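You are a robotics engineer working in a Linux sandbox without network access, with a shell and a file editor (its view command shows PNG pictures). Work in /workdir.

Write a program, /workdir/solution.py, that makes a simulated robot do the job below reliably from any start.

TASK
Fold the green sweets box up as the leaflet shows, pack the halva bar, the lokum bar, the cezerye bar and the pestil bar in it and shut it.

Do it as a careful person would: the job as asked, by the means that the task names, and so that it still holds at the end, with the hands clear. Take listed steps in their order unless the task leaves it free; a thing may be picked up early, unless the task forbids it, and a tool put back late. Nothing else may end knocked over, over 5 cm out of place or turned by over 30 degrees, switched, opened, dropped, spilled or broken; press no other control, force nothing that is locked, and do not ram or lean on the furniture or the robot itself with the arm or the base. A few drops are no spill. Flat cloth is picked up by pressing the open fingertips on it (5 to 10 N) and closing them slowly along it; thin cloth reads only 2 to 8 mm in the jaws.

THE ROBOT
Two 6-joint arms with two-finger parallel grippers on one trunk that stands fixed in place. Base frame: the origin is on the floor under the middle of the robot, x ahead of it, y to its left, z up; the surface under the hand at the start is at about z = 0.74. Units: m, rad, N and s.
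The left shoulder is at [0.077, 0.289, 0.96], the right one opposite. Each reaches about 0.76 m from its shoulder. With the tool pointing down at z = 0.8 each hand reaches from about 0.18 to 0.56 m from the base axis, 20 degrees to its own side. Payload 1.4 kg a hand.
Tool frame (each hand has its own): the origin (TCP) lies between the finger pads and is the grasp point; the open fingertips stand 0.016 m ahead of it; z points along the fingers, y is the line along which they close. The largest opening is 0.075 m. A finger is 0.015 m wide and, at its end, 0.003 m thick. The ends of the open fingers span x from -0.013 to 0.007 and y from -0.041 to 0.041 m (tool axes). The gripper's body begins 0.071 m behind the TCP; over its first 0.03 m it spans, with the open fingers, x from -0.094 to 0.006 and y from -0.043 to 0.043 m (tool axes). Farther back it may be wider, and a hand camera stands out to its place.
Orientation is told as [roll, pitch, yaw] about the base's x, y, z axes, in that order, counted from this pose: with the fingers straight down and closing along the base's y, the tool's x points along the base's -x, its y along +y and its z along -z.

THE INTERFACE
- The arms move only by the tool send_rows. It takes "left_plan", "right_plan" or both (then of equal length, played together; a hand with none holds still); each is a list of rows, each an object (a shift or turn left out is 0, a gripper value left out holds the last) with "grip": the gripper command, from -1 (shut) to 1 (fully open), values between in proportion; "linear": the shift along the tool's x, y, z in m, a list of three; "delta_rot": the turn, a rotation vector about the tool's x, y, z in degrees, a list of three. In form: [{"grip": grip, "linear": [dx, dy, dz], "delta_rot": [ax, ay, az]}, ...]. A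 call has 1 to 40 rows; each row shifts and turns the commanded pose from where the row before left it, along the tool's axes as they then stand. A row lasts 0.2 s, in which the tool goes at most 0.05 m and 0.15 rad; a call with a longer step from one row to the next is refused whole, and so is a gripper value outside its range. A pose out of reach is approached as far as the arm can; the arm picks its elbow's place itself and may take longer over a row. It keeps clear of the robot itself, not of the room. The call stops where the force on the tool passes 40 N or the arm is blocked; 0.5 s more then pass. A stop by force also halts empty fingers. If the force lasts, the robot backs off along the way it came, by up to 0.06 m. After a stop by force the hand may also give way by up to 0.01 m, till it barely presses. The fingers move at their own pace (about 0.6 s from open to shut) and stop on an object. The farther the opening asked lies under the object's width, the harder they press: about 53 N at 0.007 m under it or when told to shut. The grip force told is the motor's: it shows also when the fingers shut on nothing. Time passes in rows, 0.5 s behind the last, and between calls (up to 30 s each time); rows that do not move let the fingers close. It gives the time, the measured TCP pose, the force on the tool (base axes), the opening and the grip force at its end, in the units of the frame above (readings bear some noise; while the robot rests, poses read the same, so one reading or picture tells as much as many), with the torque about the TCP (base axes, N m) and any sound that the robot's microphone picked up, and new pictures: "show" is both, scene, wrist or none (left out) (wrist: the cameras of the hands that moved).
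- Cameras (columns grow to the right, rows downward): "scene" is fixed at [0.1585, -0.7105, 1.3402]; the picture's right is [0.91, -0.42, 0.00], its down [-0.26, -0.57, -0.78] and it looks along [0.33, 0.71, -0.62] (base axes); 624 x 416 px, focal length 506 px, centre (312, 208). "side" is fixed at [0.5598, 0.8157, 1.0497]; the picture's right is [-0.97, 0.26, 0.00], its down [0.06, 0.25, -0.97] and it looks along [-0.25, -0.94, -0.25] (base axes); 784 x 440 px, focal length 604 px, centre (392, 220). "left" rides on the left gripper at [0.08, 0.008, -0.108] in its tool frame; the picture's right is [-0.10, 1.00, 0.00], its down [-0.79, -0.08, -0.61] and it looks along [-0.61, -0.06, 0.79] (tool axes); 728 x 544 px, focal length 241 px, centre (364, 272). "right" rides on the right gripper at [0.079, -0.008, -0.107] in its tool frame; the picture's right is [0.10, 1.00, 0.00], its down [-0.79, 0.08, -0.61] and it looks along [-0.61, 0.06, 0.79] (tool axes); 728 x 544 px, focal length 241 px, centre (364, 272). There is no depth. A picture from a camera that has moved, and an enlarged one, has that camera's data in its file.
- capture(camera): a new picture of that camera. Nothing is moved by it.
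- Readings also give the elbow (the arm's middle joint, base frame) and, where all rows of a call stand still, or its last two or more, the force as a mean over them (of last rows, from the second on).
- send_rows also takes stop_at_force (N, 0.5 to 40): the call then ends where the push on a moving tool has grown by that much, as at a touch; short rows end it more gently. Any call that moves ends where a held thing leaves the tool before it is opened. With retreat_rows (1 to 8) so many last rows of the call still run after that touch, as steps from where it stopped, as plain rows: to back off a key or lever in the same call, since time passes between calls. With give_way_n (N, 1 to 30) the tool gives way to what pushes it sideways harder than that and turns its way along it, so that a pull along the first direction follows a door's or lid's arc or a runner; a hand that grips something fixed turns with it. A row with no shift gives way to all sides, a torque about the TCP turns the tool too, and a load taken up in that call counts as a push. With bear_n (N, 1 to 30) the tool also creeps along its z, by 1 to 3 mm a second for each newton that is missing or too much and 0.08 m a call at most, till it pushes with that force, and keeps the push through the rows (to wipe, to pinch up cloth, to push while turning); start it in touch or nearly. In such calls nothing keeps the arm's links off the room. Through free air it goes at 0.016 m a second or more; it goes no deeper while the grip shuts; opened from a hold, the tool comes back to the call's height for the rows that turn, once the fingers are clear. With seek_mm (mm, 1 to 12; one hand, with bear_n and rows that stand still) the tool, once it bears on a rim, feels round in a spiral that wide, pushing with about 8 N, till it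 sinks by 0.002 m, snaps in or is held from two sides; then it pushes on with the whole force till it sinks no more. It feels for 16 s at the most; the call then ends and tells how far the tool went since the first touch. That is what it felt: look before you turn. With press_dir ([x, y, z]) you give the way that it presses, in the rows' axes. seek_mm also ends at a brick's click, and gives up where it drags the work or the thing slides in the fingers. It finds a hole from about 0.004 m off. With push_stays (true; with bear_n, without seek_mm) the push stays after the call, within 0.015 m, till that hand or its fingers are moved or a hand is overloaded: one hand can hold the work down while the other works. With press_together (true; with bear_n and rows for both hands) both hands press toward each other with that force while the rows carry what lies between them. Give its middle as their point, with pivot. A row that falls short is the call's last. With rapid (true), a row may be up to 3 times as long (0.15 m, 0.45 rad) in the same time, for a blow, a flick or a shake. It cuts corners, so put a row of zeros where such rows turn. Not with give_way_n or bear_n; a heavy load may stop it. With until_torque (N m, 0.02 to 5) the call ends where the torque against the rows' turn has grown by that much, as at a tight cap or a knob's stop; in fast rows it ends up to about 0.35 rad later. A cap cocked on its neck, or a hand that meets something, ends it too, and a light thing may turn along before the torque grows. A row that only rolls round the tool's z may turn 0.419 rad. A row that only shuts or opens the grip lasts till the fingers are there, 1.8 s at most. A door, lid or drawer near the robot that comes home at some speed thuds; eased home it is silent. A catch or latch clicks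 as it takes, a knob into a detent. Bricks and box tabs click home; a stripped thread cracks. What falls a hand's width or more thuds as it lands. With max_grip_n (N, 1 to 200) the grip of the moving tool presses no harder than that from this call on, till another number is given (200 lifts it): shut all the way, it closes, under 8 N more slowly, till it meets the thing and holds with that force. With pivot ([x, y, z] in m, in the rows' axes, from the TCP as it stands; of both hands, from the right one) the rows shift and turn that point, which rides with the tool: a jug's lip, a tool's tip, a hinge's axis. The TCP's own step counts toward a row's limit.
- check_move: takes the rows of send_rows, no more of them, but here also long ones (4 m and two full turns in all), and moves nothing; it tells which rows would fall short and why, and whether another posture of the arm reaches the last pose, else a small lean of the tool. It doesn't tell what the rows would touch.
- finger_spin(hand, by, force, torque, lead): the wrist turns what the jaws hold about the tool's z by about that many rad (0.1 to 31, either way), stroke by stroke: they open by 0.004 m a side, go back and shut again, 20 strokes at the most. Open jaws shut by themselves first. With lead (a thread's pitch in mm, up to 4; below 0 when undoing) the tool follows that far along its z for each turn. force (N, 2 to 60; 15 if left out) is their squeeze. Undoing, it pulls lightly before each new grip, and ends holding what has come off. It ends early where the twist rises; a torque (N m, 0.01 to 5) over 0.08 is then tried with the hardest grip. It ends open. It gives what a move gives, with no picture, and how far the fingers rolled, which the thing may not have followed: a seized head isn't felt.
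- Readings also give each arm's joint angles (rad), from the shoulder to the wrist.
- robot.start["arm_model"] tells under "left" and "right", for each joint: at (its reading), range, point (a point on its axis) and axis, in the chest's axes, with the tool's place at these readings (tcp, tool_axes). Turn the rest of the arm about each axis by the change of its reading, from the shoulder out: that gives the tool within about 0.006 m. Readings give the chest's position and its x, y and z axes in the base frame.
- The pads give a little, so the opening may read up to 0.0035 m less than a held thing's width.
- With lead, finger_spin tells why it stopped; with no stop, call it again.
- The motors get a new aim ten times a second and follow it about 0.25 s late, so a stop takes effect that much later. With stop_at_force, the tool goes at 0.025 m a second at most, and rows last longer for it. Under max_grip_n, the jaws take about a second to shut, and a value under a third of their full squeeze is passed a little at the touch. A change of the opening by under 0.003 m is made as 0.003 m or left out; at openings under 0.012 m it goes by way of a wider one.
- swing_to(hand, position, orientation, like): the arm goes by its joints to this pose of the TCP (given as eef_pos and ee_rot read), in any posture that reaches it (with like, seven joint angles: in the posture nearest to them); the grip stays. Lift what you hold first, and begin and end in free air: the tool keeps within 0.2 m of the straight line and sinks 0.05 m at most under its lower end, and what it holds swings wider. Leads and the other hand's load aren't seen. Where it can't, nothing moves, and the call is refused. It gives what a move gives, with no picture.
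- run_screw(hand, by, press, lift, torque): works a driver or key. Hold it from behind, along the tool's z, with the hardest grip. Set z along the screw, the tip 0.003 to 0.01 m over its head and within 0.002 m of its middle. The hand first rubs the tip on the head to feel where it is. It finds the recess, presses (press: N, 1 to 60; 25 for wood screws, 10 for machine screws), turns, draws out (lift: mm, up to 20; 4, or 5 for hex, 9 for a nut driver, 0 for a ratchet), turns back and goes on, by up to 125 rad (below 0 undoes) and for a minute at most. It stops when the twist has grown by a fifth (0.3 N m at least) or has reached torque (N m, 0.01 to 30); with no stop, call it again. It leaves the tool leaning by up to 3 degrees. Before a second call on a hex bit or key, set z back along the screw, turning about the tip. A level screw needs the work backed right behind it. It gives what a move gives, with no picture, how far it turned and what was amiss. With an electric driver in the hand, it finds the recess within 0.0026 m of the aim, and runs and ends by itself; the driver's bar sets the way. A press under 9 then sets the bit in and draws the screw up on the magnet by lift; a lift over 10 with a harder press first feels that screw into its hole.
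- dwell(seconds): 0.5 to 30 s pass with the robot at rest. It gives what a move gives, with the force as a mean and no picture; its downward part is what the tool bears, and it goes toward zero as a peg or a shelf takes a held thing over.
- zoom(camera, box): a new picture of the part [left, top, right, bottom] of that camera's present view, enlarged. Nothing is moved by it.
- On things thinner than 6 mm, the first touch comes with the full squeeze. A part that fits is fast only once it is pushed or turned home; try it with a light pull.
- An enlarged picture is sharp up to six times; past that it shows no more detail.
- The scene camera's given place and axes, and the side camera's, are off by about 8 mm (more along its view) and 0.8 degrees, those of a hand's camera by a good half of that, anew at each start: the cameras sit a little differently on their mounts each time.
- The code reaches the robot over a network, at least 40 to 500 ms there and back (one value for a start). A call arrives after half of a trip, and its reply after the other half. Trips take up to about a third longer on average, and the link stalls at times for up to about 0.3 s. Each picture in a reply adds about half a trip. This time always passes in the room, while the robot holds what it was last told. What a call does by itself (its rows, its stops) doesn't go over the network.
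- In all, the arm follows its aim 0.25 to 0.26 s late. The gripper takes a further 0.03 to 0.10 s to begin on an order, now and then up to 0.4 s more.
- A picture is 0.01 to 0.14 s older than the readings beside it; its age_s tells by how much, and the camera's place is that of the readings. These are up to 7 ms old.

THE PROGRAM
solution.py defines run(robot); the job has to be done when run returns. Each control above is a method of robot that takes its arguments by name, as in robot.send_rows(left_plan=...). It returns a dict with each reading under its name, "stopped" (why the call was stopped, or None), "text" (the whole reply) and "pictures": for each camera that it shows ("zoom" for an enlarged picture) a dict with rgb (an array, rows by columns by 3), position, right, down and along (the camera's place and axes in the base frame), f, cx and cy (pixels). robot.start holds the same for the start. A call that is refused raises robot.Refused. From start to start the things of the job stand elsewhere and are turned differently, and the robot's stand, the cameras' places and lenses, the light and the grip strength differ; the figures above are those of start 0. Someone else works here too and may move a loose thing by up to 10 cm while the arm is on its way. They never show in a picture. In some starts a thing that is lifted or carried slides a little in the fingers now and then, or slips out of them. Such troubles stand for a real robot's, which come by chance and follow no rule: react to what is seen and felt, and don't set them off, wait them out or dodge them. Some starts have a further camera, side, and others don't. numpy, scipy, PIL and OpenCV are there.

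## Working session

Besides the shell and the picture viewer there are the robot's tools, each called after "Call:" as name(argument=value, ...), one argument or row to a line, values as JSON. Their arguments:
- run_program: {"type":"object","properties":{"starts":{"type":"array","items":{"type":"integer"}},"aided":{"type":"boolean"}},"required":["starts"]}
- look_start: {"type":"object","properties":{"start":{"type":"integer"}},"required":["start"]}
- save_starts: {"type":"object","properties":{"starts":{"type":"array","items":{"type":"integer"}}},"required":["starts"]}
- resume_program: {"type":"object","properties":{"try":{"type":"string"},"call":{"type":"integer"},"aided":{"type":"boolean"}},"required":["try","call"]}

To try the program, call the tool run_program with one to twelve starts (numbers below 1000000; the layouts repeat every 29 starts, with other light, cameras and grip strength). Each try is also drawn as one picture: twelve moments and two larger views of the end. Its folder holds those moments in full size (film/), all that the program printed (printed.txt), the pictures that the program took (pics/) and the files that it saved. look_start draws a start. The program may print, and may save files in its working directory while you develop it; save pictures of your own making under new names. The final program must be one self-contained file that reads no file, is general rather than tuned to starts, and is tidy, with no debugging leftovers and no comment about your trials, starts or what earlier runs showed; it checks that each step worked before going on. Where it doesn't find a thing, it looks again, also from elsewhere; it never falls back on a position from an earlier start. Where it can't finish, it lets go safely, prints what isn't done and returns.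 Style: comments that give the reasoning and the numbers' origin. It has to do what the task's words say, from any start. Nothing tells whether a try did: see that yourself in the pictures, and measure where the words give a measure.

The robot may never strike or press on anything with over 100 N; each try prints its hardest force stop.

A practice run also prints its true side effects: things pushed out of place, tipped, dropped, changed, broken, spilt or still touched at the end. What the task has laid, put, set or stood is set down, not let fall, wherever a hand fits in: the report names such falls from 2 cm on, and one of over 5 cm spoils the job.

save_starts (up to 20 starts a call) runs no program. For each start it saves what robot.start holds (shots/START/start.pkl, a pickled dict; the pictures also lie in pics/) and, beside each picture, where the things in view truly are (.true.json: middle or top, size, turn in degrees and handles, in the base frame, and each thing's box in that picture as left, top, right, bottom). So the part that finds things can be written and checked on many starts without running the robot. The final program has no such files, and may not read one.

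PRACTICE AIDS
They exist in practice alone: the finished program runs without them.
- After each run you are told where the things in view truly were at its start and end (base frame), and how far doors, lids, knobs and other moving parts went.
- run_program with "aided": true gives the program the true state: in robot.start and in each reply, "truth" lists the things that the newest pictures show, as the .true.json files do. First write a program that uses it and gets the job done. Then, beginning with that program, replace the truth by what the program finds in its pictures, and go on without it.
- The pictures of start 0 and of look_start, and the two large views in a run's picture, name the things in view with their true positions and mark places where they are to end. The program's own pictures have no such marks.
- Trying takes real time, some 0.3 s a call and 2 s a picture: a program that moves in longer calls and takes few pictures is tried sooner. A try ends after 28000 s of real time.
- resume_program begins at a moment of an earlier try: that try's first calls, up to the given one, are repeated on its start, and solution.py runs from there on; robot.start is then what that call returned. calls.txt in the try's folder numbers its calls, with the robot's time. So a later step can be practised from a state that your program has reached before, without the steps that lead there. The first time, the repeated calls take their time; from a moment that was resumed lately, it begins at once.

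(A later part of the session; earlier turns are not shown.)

```bash
cd /workdir; cat dev/eye.py dev/fold.py
```

```text
# ---------------------------------------------------------------- where each hand's camera sits
def _finger_outline():
    """Points (tool axes, y from the pad) round the end of a finger, as its own camera sees it."""
    line = np.array([(-18.5, 0, 0.2), (-9.1, 0, 10.2), (-5.3, 0, 15.5), (5.5, 0, 15.7), (6, 2.7, 15.3), (6, 6.9, -9.5), (6, 11, -19.5)]) / 1000
    parts = [(a + u * (b - a), b - a) for a, b, n in zip(line, line[1:], (6, 4, 8, 4, 16, 6)) for u in (np.arange(n) + 0.5) / n]
    return map(np.array, zip(*parts))
OUTLINE, OUTLINE_DIR = _finger_outline()

def pick(image, uv):
    uv = uv.astype(np.float32)
    return cv2.remap(image, uv[..., 0], uv[..., 1], cv2.INTER_LINEAR, borderMode=cv2.BORDER_REPLICATE)

def find_eye(hand, pic):
    """The camera's place on the hand that makes both fingertips match the picture, and the worse tip's match (0 to 1)."""
    v = View(pic)
    v.pos, v.R = hand.eye
    rgb = cv2.GaussianBlur(v.rgb.astype(np.float32), (0, 0), 0.7)
    fingers = []
    for s in (-1, 1):
        P = (OUTLINE + [0, hand.width / 2, 0]) * [1, s, 1]
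        t = v.project(P + 0.01 * OUTLINE_DIR * [1, s, 1])[0] - v.project(P)[0]
        inside = np.array([(-0.012, s * (hand.width / 2 + y), -0.025) for y in np.linspace(-0.004, 0.016, 15)])
        colours = pick(rgb, v.project(inside[None])[0])[0]
        d = np.log((rgb + 12) / (np.median(colours[np.argsort(np.ptp(colours, axis=1))[:7]], 0) + 12))
        # The finger is dark grey: whatever has a colour, or is much brighter, isn't finger.
        other_colour = np.tanh(3 * np.ptp(d, axis=2) + 0.7 * np.maximum(d.mean(2) - 0.2, 0))
        fingers.append((P, s * np.c_[t[:, 1], -t[:, 0]] / np.linalg.norm(t, axis=1, keepdims=True), other_colour))
    shift = np.zeros(3)
    for span, count in ((0.012, 19), (0.002, 9), (0.002, 9), (0.0005, 7)):
        coarse = span > 0.01
        shifts = shift + (np.array(grid(*[np.linspace(-span, span, count)] * 3)).T * [1, 1, 2]) @ v.R.T
        gap = v.f * (0.009 if coarse else 0.003)
        scores = []
        for P, normal, image in fingers:
            uv = v.project(P - shifts[:, None])[0]
            step = pick(image if coarse else rgb, uv + gap * normal) - pick(image if coarse else rgb, uv - gap * normal)
            scores.append((step if coarse else np.sqrt(np.linalg.norm(step, axis=-1))).mean(1))
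        k = np.argmax(scores[0] + scores[1])
        shift, match = shifts[k], min(s[k] for s in scores) if coarse else match
    return v.pos + shift, match

# ---------------------------------------------------------------- a fingertip on a panel
def _finger_edges():
    """Points along the four long edges of a finger: x, y from the pad, z."""
    up = np.r_[np.arange(0, 0.016, 0.001), np.arange(0.016, 0.047, 0.002)]
    thick = 0.0025 + 0.17 * up + 0.25 * np.maximum(up - 0.026, 0)
    front, rear = 0 * up + 0.006, -0.0053 - 0.85 * up
    return np.concatenate([np.c_[x, y, TIP[2] - up] for x, y in ((front, 0 * up), (front, thick), (rear, 0 * up), (rear, 0.0013 + thick / 2))])
FINGER_EDGES = _finger_edges()
SHUT_EDGES = np.r_[FINGER_EDGES, FINGER_EDGES * [1, -1, 1]]

def within(name, uv):
    """Whether points in the flat blank's axes lie on a panel (its convex hull)."""
    ring = cv2.convexHull(PANELS[name]['outline'].astype(np.float32))[:, 0].astype(float)
    t = np.roll(ring, -1, 0) - ring
    return np.all(uv @ np.c_[t[:, 1], -t[:, 0]].T <= np.sum(ring * np.c_[t[:, 1], -t[:, 0]], 1) + 1e-7, -1)

def normal(box, name, face=-1):
    return face * box.frames()[0][NAMES.index(name)][:, 2]

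def way_off(box, name, face=-1):
    """The way off a panel's face: along its normal, but never down into the table."""
    away = normal(box, name, face)
    away[2] = max(away[2], 0)
    return away / np.linalg.norm(away)

def touch(box, name, spot, R, opening, face=-1, finger=None):
    """TCP places, one for each R, at which a fingertip lies on a face of a panel (-1: the box's outside) at `spot` (mm).
    Where the finger's shank meets the panel's edge first, it stays that much short.
    `finger` is the side (+-1 along the tool's y) of the one that touches, if the jaws are open.
    Also gives the places of contact in the flat blank's axes."""
    Rs, ts = box.frames()
    Rp, t = Rs[NAMES.index(name)], ts[NAMES.index(name)]
    if finger is None:
        rays, tip = SHUT_EDGES @ R.transpose(0, 2, 1), R @ TIP
    else:
        side = np.stack([1 + 0 * finger, finger, 1 + 0 * finger], -1)[:, None]
        rays = ((FINGER_EDGES + [0, opening / 2, 0]) * side) @ R.transpose(0, 2, 1)
        tip = R @ TIP + R[..., 1] * finger[:, None] * opening / 2
    p = box.at(*spot, 0, name) - tip
    # The tip stays a centimetre under the panel's highest edge, so that this can't slip off it.
    brim = (PANELS[name]['outline'] @ Rp[2, :2]).max() + t[2]
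    away = way_off(box, name, face)
    p[:, 2] = np.maximum(np.minimum(p[:, 2], brim - 0.010 - 0.1 * min(brim - TABLE, 0.04) + 0.022 * away[2] - tip[:, 2]), box.pos[2] - rays[..., 2].min(1))
    local, d = (p[:, None] + rays - t) @ Rp, away @ Rp
    shift = (face * CARD / 2 - local[..., 2]) / d[2]
    hits = local[..., :2] + shift[..., None] * d[:2]
    shift = np.where(within(name, hits), shift, 0)
    return p + shift.max(1)[:, None] * away, hits[np.arange(len(p)), shift.argmax(1)]

def lever(name, uv):
    """How far points of a panel are from its crease."""
    x, y, _ = PANELS[name]['axis']
    return np.abs((uv - PANELS[name]['pivot'][:2]) @ [-y, x])

# A crease bent this far (degrees) ... keeps this much; past about 115 degrees it is crushed and keeps more.
PEAKS, KEPT = (0, 12, 42, 106, 138, 160), (0, 0, 17, 56, 79, 93)
def keeps(peak):
    return np.interp(peak, PEAKS, KEPT)

def peak_for(kept):
    return np.interp(kept, KEPT[1:], PEAKS[1:])

def turns(angles, axis):
    return rv(np.radians(angles)[:, None] * np.eye(3)[axis])

# ---------------------------------------------------------------- strokes
class Stroke:
    """A move in many variants. keys(box, k) lists its steps for the variants k; the first and last are in free air.
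    `touching` names the panels that the fingers are meant to meet."""
    def __init__(self, box, keys, cost, touching):
        steps = keys(box, np.arange(len(cost)))
        self.box, self.keys, self.touching = box, keys, touching
        self.limit = dict.fromkeys(HANDS, 2.0)     # the ease that something else allows each hand and variant
        self.cost = cost + np.max([s.cost + 0 * cost for s in steps], 0)
        hardest = int(np.argmax([np.abs(s.push).max() for s in steps]))
        self.samples = [steps[i] for i in sorted({*np.linspace(0, len(steps) - 1, 9).astype(int), 1, hardest})]
        # How well the hand clears the box itself is the same wherever the box lies.
        self.bound = np.full(len(cost), 1.3)
        for s in self.samples:
            k, balls = np.flatnonzero(self.bound > 0), hand_balls(s.opening)
            if len(k):
                c = s.p[k, None] + balls[:, :3] @ s.R[k].transpose(0, 2, 1)
                self.bound[k] = np.minimum(self.bound[k], clearance(c, balls[:, 3], panel_blocks(s.box), touching))
    def rate(self, W, h, box, quick=False, most=60, mate=NOBODY):
        """The best variants for a hand, with their ease less their cost; reach sifts them before clearance does."""
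        samples = [s if box is self.box else s.carried(self.box, box) for s in (self.samples[2::3] if quick else self.samples)]
        score = np.minimum(self.bound, self.limit[h])
        k = np.flatnonzero(score > 0.15)
        score = score[k]
        for step in ('reach', 'clearance'):
            for s in samples:
                if len(k):
                    new = (W.hands[h].chain.ik(s.p[k], s.R[k])[1] - 0.03) / 0.2 if step == 'reach' else ease(W, h, s.p[k], s.R[k], s.opening, s.box, mate, self.touching, 0.1, s.push[k])
                    score = np.minimum(score, new)
                    k, score = k[score > 0.15], score[score > 0.15]
            if step == 'reach' and mate is not NOBODY and len(k):
                s = samples[len(samples) // 2]
                score = np.minimum(score, ease(W, h, s.p[k], s.R[k], s.opening, s.box, mate, self.touching, 0.1, s.push[k]))
                k, score = k[score > 0.15], score[score > 0.15]
            order = np.argsort(self.cost[k] - score)
            if step == 'reach':
                order = order[:150:3] if quick else order[:400]
            k, score = k[order], score[order]
        return [(worth, h, i) for worth, i in zip(score - self.cost[k], k[:most])]
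    def steps(self, box, i):
        return [s.one() for s in self.keys(box, np.array([i]))]

def sweep(W, h, steps):
    """The balls of an arm along a stroke."""
    return shape_of(W, h, [steps[j] for j in np.linspace(0, len(steps) - 1, 11).astype(int)])

def press_poses(W, h, places, states, mate, force):
    """Poses of the shut fingers on these places (listed best first), best first, each with its worth."""
    i, lean, toward, spin = grid(np.arange(len(places)), (12, 26, 38, 50), np.arange(0, 360, 30), np.arange(0, 360, 24))
    R = leaning(lean, toward, spin)
    p = np.array(places)[i] - apply(R, lowest_corner(R))
    cost = 0.002 * lean + 0.02 * i
    _, room, joints = W.hands[h].chain.ik(p, R)
    score = np.minimum((room - 0.03) / 0.2, 1.3)
    if len(mate[0]):
        # Crossed arms lock each other in: each wrist has to keep to its own side of the other.
        apart = (joints[:, 1, 1, None] - mate[0][:, 4 - ARM_BALLS, 1]) * (1 if h == 'left' else -1)
        score = np.minimum(score, 0.4 + apart.min(1) / 0.1)
    for box, who in [(states[0], (mate[0][::max(1, len(mate[0]) - 1)], [], mate[2]))] + [(b, NOBODY) for b in states[1:]] + [(states[0], mate)]:
        k = np.flatnonzero(score > 0.15)
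        k = k[np.argsort((cost - score)[k])]
        if who is mate:
            score[k[150:]], k = 0, k[:150]
        if len(k):
            score[k] = np.minimum(score[k], ease(W, h, p[k], R[k], 0.0, box, who, ROLL * int(places[0][2] > TABLE + 0.02), floor=0.15, push=np.r_[-force * UP, 0, 0, 0]))
    return [(score[k] - cost[k], (p[k], R[k])) for k in np.argsort(cost - score)[:4] if score[k] > 0.15]

def press(W, h, pose, force):
    """Come down on the box's floor from just above, looking first, and keep it pressed on the table."""
    before = W.box
    look(W, [h])
    p, R = carried(pose, before, W.box)
    move(W, h, [Key(p + 0.004 * UP, R)] + [Key(p, R, loads=[(-u * force * UP, TIP)]) for u in (0.2, 0.6, 1)])
    W.hands[h].holds = True
    W.loosen(0.002, 1)

HOLD = 10.0
def pair(W, stroke, box, spots):
    """The best hand and variant for a stroke with the box at this place, and poses for the other hand on the spots."""
    options = sorted(sum((stroke.rate(W, h, box) for h in HANDS), []), reverse=True)
    best = -9, None, None, None
    for worth, h, i in options[:1] + options[2:40:7]:
        if worth < best[0] + 0.15:
            break
        if not spots:
            return worth, h, i, None
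        steps = stroke.steps(box, i)
        states = [steps[j].box for j in np.linspace(0, len(steps) - 4, 6).astype(int)]
        poses = press_poses(W, other(h), [box.at(*s) for s in spots], states, sweep(W, h, steps), HOLD)
        if poses and min(worth, poses[0][0]) > best[0]:
            best = min(worth, poses[0][0]), h, i, poses
    return best

# ---------------------------------------------------------------- sliding the box to where a stroke is easy
def shifted(box, d):
    """The box moved by x, y (m) and turned (degrees)."""
    return Box(box.pos + [d[0], d[1], 0], Rz(d[2]) @ box.R, box.ang)

def slide_path(W, d):
    """The steps of a slide, which turns the box before, while or after shifting it, or None. The box must
    meet nothing on the way, and its floor must stay where the table is known to be."""
    Rs, ts = W.box.frames()
    rim = (ts[E_PANEL] + apply(Rs[E_PANEL], E_POINT))[::3] - W.box.pos
    end = shifted(W.box, d)
    if any(cv2.pointPolygonTest(W.table, end.at(x, y)[:2].tolist(), False) < 0 for x in (-90, 90) for y in (-60, 60)):
        return None
    for corner in np.array([np.array(d) / 2, (d[0], d[1], 0), (0, 0, d[2])]):
        path = np.concatenate([np.linspace(a, b, int(np.abs((b - a) / [0.02, 0.02, 7]).max()) + 2) for a, b in ((0 * corner, corner), (corner, d))])
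        points = np.array([W.box.pos + [x, y, 0] + rim @ Rz(turn).T for x, y, turn in path])
        gap = np.min([block_gap(points, 0, b).min(1) for b in (TRUNK['plate'], TRUNK['column'], *W.things.values())], 0)
        if gap.min() >= min(0.012, gap[0] - 0.001):
            return path
    return None

def handles(box):
    """Places where the jaws can pinch a standing wall: panel, spot and the bearing of its outside."""
    out = [('side' + t, (s * 120, y), 90 - 90 * s) for t, s in SIDES for y in (0, -30, 30) if box.ang['side' + t] > 55]
    return out + [('front', (x, -90), -90) for x in (0, -40, 40) if min(box.ang[n] for n in ('front', 'top', 'inner')) > 80]
SIDES = (('+', 1), ('-', -1))

def slide_stroke(box, path, only=None):
    """The jaws pinch a wall and take the box along, lifted a little so that they don't press it on the table."""
    grips = [g for g in handles(box) if only in (None, g[0])]
    j, side, flip = grid(np.arange(len(grips)), np.arange(-40, 41, 10), (90, -90))
    out = np.array([g[2] for g in grips])[j]
    R_all = turns(out, 2) @ turns(side, 0) @ turns(flip, 2) @ R0
    def keys(box, k):
        def key(d, lift, opening):
            b = shifted(box, d)
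            R = b.R @ R_all[k]
            return Key(np.array([b.at(*spot, 0, name) for name, spot, _ in grips])[j[k]] + lift * UP - R @ TIP, R, max(opening, 0.004), b, ask=opening)
        first = [key(path[0], 0.05, 0.034), key(path[0], 0, 0.034)] + [key(path[0], 0, 0)] * 5
        return first + [key(d, 0.004, 0) for d in path] + [key(path[-1], 0, 0)] + [key(path[-1], z, 0.034) for z in (0, 0, 0.05)]
    return Stroke(box, keys, 0.003 * np.abs(side) + 0.03 * (j % 3 > 0), [g[0] for g in grips] + ['top', 'inner'])

def better_place(W, stroke, spots, now):
    """The slide that makes a stroke easiest for the least effort, or None; found by sampling ever closer round the best."""
    rng = np.random.default_rng(0)
    def effort(d):
        return 0.1 + 1.2 * np.hypot(d[0], d[1]) + 0.002 * abs(d[2])
    found = []
    for spread in (1, 1.5, 0.5, 0.3):
        middle = max(found)[1] if found and spread < 1 else np.r_[(np.array([0.38, 0]) - W.box.pos[:2]) / 2, 0]
        tries = middle + spread * rng.normal(0, 1, (200, 3)) * [0.04, 0.06, 30]
        for d in itertools.islice((d for d in tries if slide_path(W, d) is not None), 20):
            b = shifted(W.box, d)
            worths = [max([o[0] for o in stroke.rate(W, h, b, True)], default=-1) for h in HANDS]
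            if spots:
                far = [np.linalg.norm(b.pos[:2] - W.hands[other(h)].chain.foot[:2]) for h in HANDS]
                worths = np.minimum(worths, (0.64 - np.array(far)) / 0.1)
            found.append((min(max(worths), 1.0) - effort(d), tuple(d)))
    best = now, None
    for guess, d in sorted(found, reverse=True)[:8]:
        if guess > best[0] + 0.1:
            worth = min(pair(W, stroke, shifted(W.box, d), spots)[0], pair(W, slide_stroke(W.box, slide_path(W, d)), W.box, ())[0] + 0.4, 1.0) - effort(d)
            best = max(best, (worth, d), key=lambda o: o[0])
    return best[1]

def choose(W, stroke, spots=(), may_slide=True):
    """As `pair`, after sliding the box to a better place if that pays."""
    worth, h, i, poses = pair(W, stroke, W.box, spots)
    for _ in range(3):
        d = better_place(W, stroke, spots, worth) if may_slide and worth < 0.55 and handles(W.box) else None
        if d is None:
            break
        note('SLIDE', round(worth, 2), np.round(d, 3))
        perform(W, slide_stroke(W.box, slide_path(W, d)), may_slide=False, max_grip_n=20)
        W.box = shifted(W.box, d)
        W.loosen(0.008, 3)
        look(W, [*HANDS, *W.fixed], WIDE)
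        worth, h, i, poses = pair(W, stroke, W.box, spots)
        if worth > 0.3:
            break
    if h is None:
        raise Trouble('out of reach')
    note('READY', h, i, round(worth, 2))
    return worth, h, i, poses

def get_ready(W, stroke, spots=(), may_slide=True):
    """Bring one hand to the stroke's start and set the other on the floor at one of the spots. Gives hand and variant."""
    _, h, i, poses = choose(W, stroke, spots, may_slide)
    g, steps = other(h), stroke.steps(W.box, i)
    holder, mate = W.hands[g], sweep(W, h, steps)
    p, R = holder.true()
    stays = min(ease(W, g, p[None] + 0.004 * UP, R[None], holder.width, s.box, mate, ROLL * int(p[2] > TABLE + 0.04), push=holder.push)[0] for s in steps[::4])
    if spots and holder.holds and stays > 0.7 and min(np.linalg.norm(W.box.at(*s) - holder.tip()) for s in spots) < 0.025:
        way = find_way(W, h, (steps[0].p, steps[0].R), steps[0].opening)
        if way is not None:
            follow_way(W, h, way, steps[0].opening)
            return h, i
    let_go(W, g)
    if not spots and stays < 0.9:
        park(W, g, mate)
    travel(W, h, (steps[0].p, steps[0].R), steps[0].opening)
    if not spots:
        return h, i
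    for _, (p, R) in poses:
        way = find_way(W, g, (p + 0.02 * UP, R), 0.0)
        if way is not None:
            follow_way(W, g, way, 0.0)
            press(W, g, (p, R), HOLD)
            return h, i
    raise Trouble('no way for the holding hand')
WIDE = (0.03, 0.02, 0.012, 0.006, 0.003, 0.002, 0.0015)

def push_stroke(box, name, spots, there, back, carry=0.0, crush=0.0, face=-1, touching=(), count=2500):
    """Shut fingertips push a panel through `there`, a list of crease angles, press on it with the force `crush`, and let it
    come `back`. While the panel is low the finger's shank carries its edge by friction, pressing against it with `carry`."""
    path = there + back
    rng = np.random.default_rng(0)
    j = rng.integers(len(spots), size=count)
    lean, toward, spin, follow = (rng.uniform(0, 1, (count, 4)) ** [0.7, 1, 1, 2] * [52, 360, 360, 0.6]).T
    R_all = box.R.T @ leaning(lean, toward, spin)
    # The hand may turn along with the panel by the share `follow`.
    turned = [lg(box.R.T @ box.with_(a).frames()[0][NAMES.index(name)] @ box.with_(path[len(path) // 3]).frames()[0][NAMES.index(name)].T @ box.R) for a in path]
    def keys(box, k):
        out = []
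        for angles, turn in zip(path, turned):
            b, R = box.with_(angles), box.R @ rv(follow[k, None] * turn) @ R_all[k]
            p, uv = np.zeros((len(k), 3)), np.zeros((len(k), 2))
            for n in np.unique(j[k]):
                p[j[k] == n], uv[j[k] == n] = touch(b, name, spots[n], R[j[k] == n], 0.0, face)
            outward, away = normal(b, name, face), way_off(b, name, face)
            key = Key(p, R, 0.0, b, [(-carry * np.clip(-outward[2] / 0.5 - 0.3, 0, 1) * away, TIP)])
            # Bad are a contact near the crease, a finger that points away from the face, and one that overhangs a low edge.
            key.into, key.cost = -away, 30 * np.maximum(lever(name, np.array(spots[0]) / 1000) - 0.004 - lever(name, uv), 0)
            key.cost += 0.3 * np.maximum(R[..., 2] @ outward, 0)
            key.rise = np.clip(-2 * outward[2], 0, 1) * np.clip((outward[2] + 0.94) * 8, 0, 1)
            if outward[2] < -0.6:
                rays = SHUT_EDGES @ R.transpose(0, 2, 1)
                height, ahead = rays[..., 2] - rays[..., 2].min(1, keepdims=True), -rays @ away
                ramp = np.degrees((np.where(height < 0.004, ahead, -1).max(1) - np.where(height < 0.018, ahead, -1).max(1)) / 0.014)
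                key.cost += 0.004 * (25 - np.degrees(-R[..., 2] @ away)).clip(0) + 0.04 * np.maximum(-12 - ramp, 0)
            out.append(key)
        def off(key):
            return [key.off(-0.007 * key.into), key.off(-0.009 * key.into - 0.035 * key.R[..., 2])]
        ends, peak = off(out[0])[::-1] + off(out[-1]), out[len(there) - 1]
        # Leaning the force downward, as far as friction allows, keeps it from shoving the box.
        down = (peak.into - 0.4 * UP) / np.linalg.norm(peak.into - 0.4 * UP)
        hard = [peak.plus(u * crush * down) for u in (0.25, 0.5, 0.75, 1, 1, 1, 1, 0.6, 0.25) if crush]
        for key in out[len(there):]:
            key.into = None
        return ends[:2] + out[:len(there)] + hard + out[len(there):] + ends[2:]
    return Stroke(box, keys, 0.002 * lean + 0.04 * j + 0.15 * follow, (name, *touching))

def jaw_axes(out, tilt, side, flip):
    """Tool axes, in the box's, with the jaws closing along the bearing `out`; `tilt` lifts the outer finger."""
    return Rz(out) @ Ry(-tilt) @ turns(side, 0) @ turns(flip, 2) @ R0

def jaw_tip(out, side, flip, which, opening):
    """The lowest corner of the outer (1) or inner (-1) finger's pad, in tool axes."""
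    R = jaw_axes(out, 0, side, flip)
    return np.c_[lowest_corner(R)[:, 0], which * np.sign(R[..., 1] @ Rz(out)[:, 0]) * opening / 2, 0 * side + TIP[2]]

def scoop_stroke(box, shares, name, edges, out, rise=42, press=25.0, span=0.066):
    """One fingertip presses the card on the table, the other squeezes a panel's cut edge and lifts it by friction
    as the hand tilts. `shares` tells how the bend spreads over the creases between the two."""
    j, side, flip = grid(np.arange(len(edges)), np.arange(-40, 41, 8), (90, -90))
    def keys(box, k):
        o = box.R @ Rz(out)[:, 0]
        def tip(which, w):
            return jaw_tip(out, side[k], flip[k], which, w)
        def edge(b):
            return np.array([b.at(*e, -1.5, name) for e in edges])[j[k]]
        # The inner fingertip stays where it is set down; the outer one starts on the table.
        foot = edge(box) * [1, 1, 0] + (box.pos[2] + CARD / 2) * UP - span * o
        under = edge(box)[0, 2] - (box.pos[2] - CARD / 2)
        def key(b, inner, outer, opening=None):
            d = edge(b)[0] - foot[0]
            d = np.array([d @ o, d[2]])
            R = box.R @ jaw_axes(out, np.degrees(np.arctan2(d[1], d[0]) - np.arcsin(under / np.linalg.norm(d))), side[k], flip[k])
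            w = opening or np.sqrt(d @ d - under ** 2)
            return Key(foot - apply(R, tip(-1, w)), R, w, b, [(-inner * press * UP, tip(-1, w)), (-outer * press * UP, tip(1, w))], opening or 0.0)
        down = key(box, 0.15, 0.15, OPEN)
        steps = [down.off(0.02 * UP), down.off(0.004 * UP), down, key(box, 0.5, 0.5, OPEN)] + [key(box, 0.5, 0.5) for _ in range(4)]
        steps[-1].least = span - 0.018
        for a in np.linspace(0, rise, int(rise / 5) + 1):
            b = box.with_({n: box.ang[n] + share * a for n, share in shares.items()})
            steps.append(key(b, 1, 0))
        rest = box.with_({n: max(keeps(b.ang[n]), box.ang[n]) for n in shares})
        end = key(b, 0.3, 0, OPEN)
        return steps + [end, end.off(0.006 * UP + 0.003 * o, box=rest), end.off(0.03 * UP + 0.003 * o, box=rest)]
    return Stroke(box, keys, 0.004 * np.abs(side) + 0.03 * j, (name, *shares))

def roll_stroke(box, reach=30):
    """One finger of the open jaws pushes the inner wall over and down, `reach` mm from its crease; the other
    catches the front wall from outside, and in the end the two pinch the double wall. The tabs have to slide over the
    floor for that, and would jam if the pad rubbed downward: so the jaws then close along a line that rises."""
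    far, lean, flip, most = grid((42, 56, 70), np.arange(-20, 21, 10), (90, -90), (22, 30, 38))
    x, side = np.sign(flip) * far, -np.sign(flip) * lean
    start = np.array([box.ang[n] for n in ROLL])
    curl = max(start[1] + start[2] + 15, 60)
    def state(over):
        top = max(start[1], np.interp(over, (0, 100, 130, 158, 168, 180), (0, 68, 88, 88, 75, 68)))
        return np.interp(over, (60, 100, 130, 152), (76, 84, 88, 90)), top, over - top
    path = [*np.linspace(start, state(curl), 7)] + [state(a) for a in np.linspace(curl, 158, 14)[1:]]
    def keys(box, k):
        def key(angles, tilt, down=5.0):
            b, over = box.with_(dict(zip(ROLL, angles))), angles[1] + angles[2]
            R = box.R @ turns(tilt + 0 * side[k], 0) @ jaw_axes(90, 0, side[k], flip[k])
            lead = np.sign(R[..., 1] @ box.R[:, 1])
            p = np.zeros((len(k), 3))
            for n in np.unique(x[k]):
                m = x[k] == n
                p[m] = touch(b, 'inner', (n, -118.3 - reach), R[m], 0.0, finger=lead[m])[0]
            # The other finger comes down well outside the front wall and only then closes in on it, with its tip or its pad.
            along, outward = R[..., 1] * lead[:, None], normal(b, 'front')
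            to_brim = b.at(0, -111.5, -1.5, 'front') - p - R @ TIP
            gap = max((to_brim @ outward / -(along @ outward)).max(), -np.sum(to_brim * along, 1).min()) + np.interp(over, (100, 128), (0.012, 0))
            w = gap if over > 90 else np.clip(gap, 0.03, 0.05)
            if over > 122:
                return Key(p - along * w / 2, R, w, b, [(-down * UP, TIP)], ask=w if over < 160 else 0.0)
            out = Key(p - along * w / 2, R, w, b, [(-normal(b, 'inner') * over / 70, TIP)])
            out.into = -normal(b, 'inner')
            return out
        def tilt(angles):
            """Both pads stick, so the outer one has to stay at one height on the front wall."""
            _, y, z = box.local(box.with_(dict(zip(ROLL, angles))).at(0, -118.3 - reach, -1.5, 'inner'))
            return np.minimum(most[k], np.degrees(np.arctan2(z - 21, y + 68)))
        out = [key(a, tilt(a)) for a in path]
        pinch = [key(state(a), -8, 2.0) for a in (163, 170, 176, 180, 180, 180)]
        bare = box.copy(**dict.fromkeys((*ROLL, 'fear+', 'fear-'), 0))
        def heel(u, z, force=0.0, opening=0.0):
            R = box.R @ turns(np.full(len(k), -8 + 5 * u), 0) @ jaw_axes(90, 0, (1 - u) * side[k] - u * 27 * np.sign(flip[k]), flip[k])
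            tips = np.array([box.at(n, -63.5 - 60 * opening, z) for n in x[k]])
            key = Key(tips - R @ TIP, R, max(opening, 0.009), bare, [(-force * UP, HEEL)], ask=opening)
            key.grip = 8
            return key
        first = out[0]
        away = way_off(first.box, 'inner')
        return ([first.off(0.009 * away - 0.03 * first.R[..., 2]), first.off(0.007 * away)] + out + pinch
                + [heel(u, 18) for u in (0, 0, 0.5, 1)] + [heel(1, z, f) for z, f in ((16, 4), (13, 9), (11, 14), (10, 20), (10, 26), (10, 31), (10, 12), (11, 2))]
                + [heel(1, z, 0, w) for z, w in ((11, 0.02), (13, 0.045), (22, 0.07), (45, 0.07), (80, 0.07))])
    return Stroke(box, keys, 0.003 * np.abs(lean - 10) + 0.002 * np.abs(far - 56) + 0.004 * np.abs(most - 30), ROLL + ('fear+', 'fear-'))
HEEL = np.array([-0.094, 0, -0.071])

def lift_stroke(box, rise=52):
    """The jaws pinch a wing lightly, so that it can turn between them, and raise the lid far enough for a finger to get under it."""
    s, y, side, flip, follow = grid((1, -1), (200, 180), np.arange(-40, 41, 10), (90, -90), (0, 0.5, 1))
    def keys(box, k):
        def key(a, opening, lift=0.0):
            b = box.with_({'back': box.ang['back'] + 0.72 * a, 'lid': box.ang['lid'] + 0.28 * a})
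            R = box.R @ turns(follow[k] * a, 0) @ jaw_axes(0, 0, side[k], flip[k])
            spots = np.array([b.at(n * 112, m, 0, 'wing' + '-+'[int(n > 0)]) for n, m in zip(s[k], y[k])])
            return Key(spots + lift * UP - R @ TIP, R, max(opening, 0.004), b, ask=opening)
        rest = keeps(0.72 * rise) + 2
        return ([key(0, 0.03, 0.045), key(0, 0.03)] + [key(0, 0)] * 5 + [key(a, 0) for a in (*np.linspace(0, rise, 8)[1:], *np.linspace(rise, rest, 5)[1:])]
                + [key(rest, 0.03), key(rest, 0.03), key(rest, 0.03, 0.045)])
    return Stroke(box, keys, 0.003 * np.abs(side) + 0.05 * (1 - follow), ('wing+', 'wing-'))

BAR = np.array([0.0425, 0.016, 0.0095])
GRASP = np.array([0.0, 0.0, 0.010])     # the tool point that is put 4 mm over a bar's middle
BAR_SIDE, BAR_FLIP, BAR_END, BAR_ALONG = grid(np.arange(-48, 49, 6), (90, -90), (90, -90), (0, 0.014, -0.014))
BAR_COST = 0.002 * np.abs(BAR_SIDE) + 5 * np.abs(BAR_ALONG)
BAR_AXES = jaw_axes(90, 0, BAR_SIDE, BAR_FLIP)
def bar_key(middle, R, k, lift, opening, box, ask=None):
    middle, R = middle + R[..., 0] * BAR_ALONG[k, None], R @ BAR_AXES[k]
    return Key(middle + (0.004 + lift) * UP - R @ GRASP, R, opening, box, ask=ask)

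def pick_stroke(box, name, bar):
    def keys(box, k):
        def key(lift, opening, ask=None):
            return bar_key(bar[0], bar[1], k, lift, opening, box, ask)
        return [key(0.06, 0.06), key(0.025, 0.06), key(0, 0.06), key(0, 0.032, 0.0), key(0.03, 0.032, 0.0), key(0.085, 0.032, 0.0)]
    return Stroke(box, keys, BAR_COST, (name,))

def place_stroke(box, x):
    def keys(box, k):
        def key(lift, opening, ask=None):
            return bar_key(box.at(x, 5, 11), box.R @ turns(BAR_END[k], 2), k, lift, opening, box, ask)
        return [key(z, 0.032, 0.0) for z in (0.085, 0.05, 0.024, 0.004, 0)] + [key(z, 0.039) for z in (0, 0.022, 0.07)]
    return Stroke(box, keys, BAR_COST, ('side+', 'side-'))
ROLL = ('front', 'top', 'inner')
SPRING = 0.0107    # N m for each metre of crease and each degree that it would spring back
```

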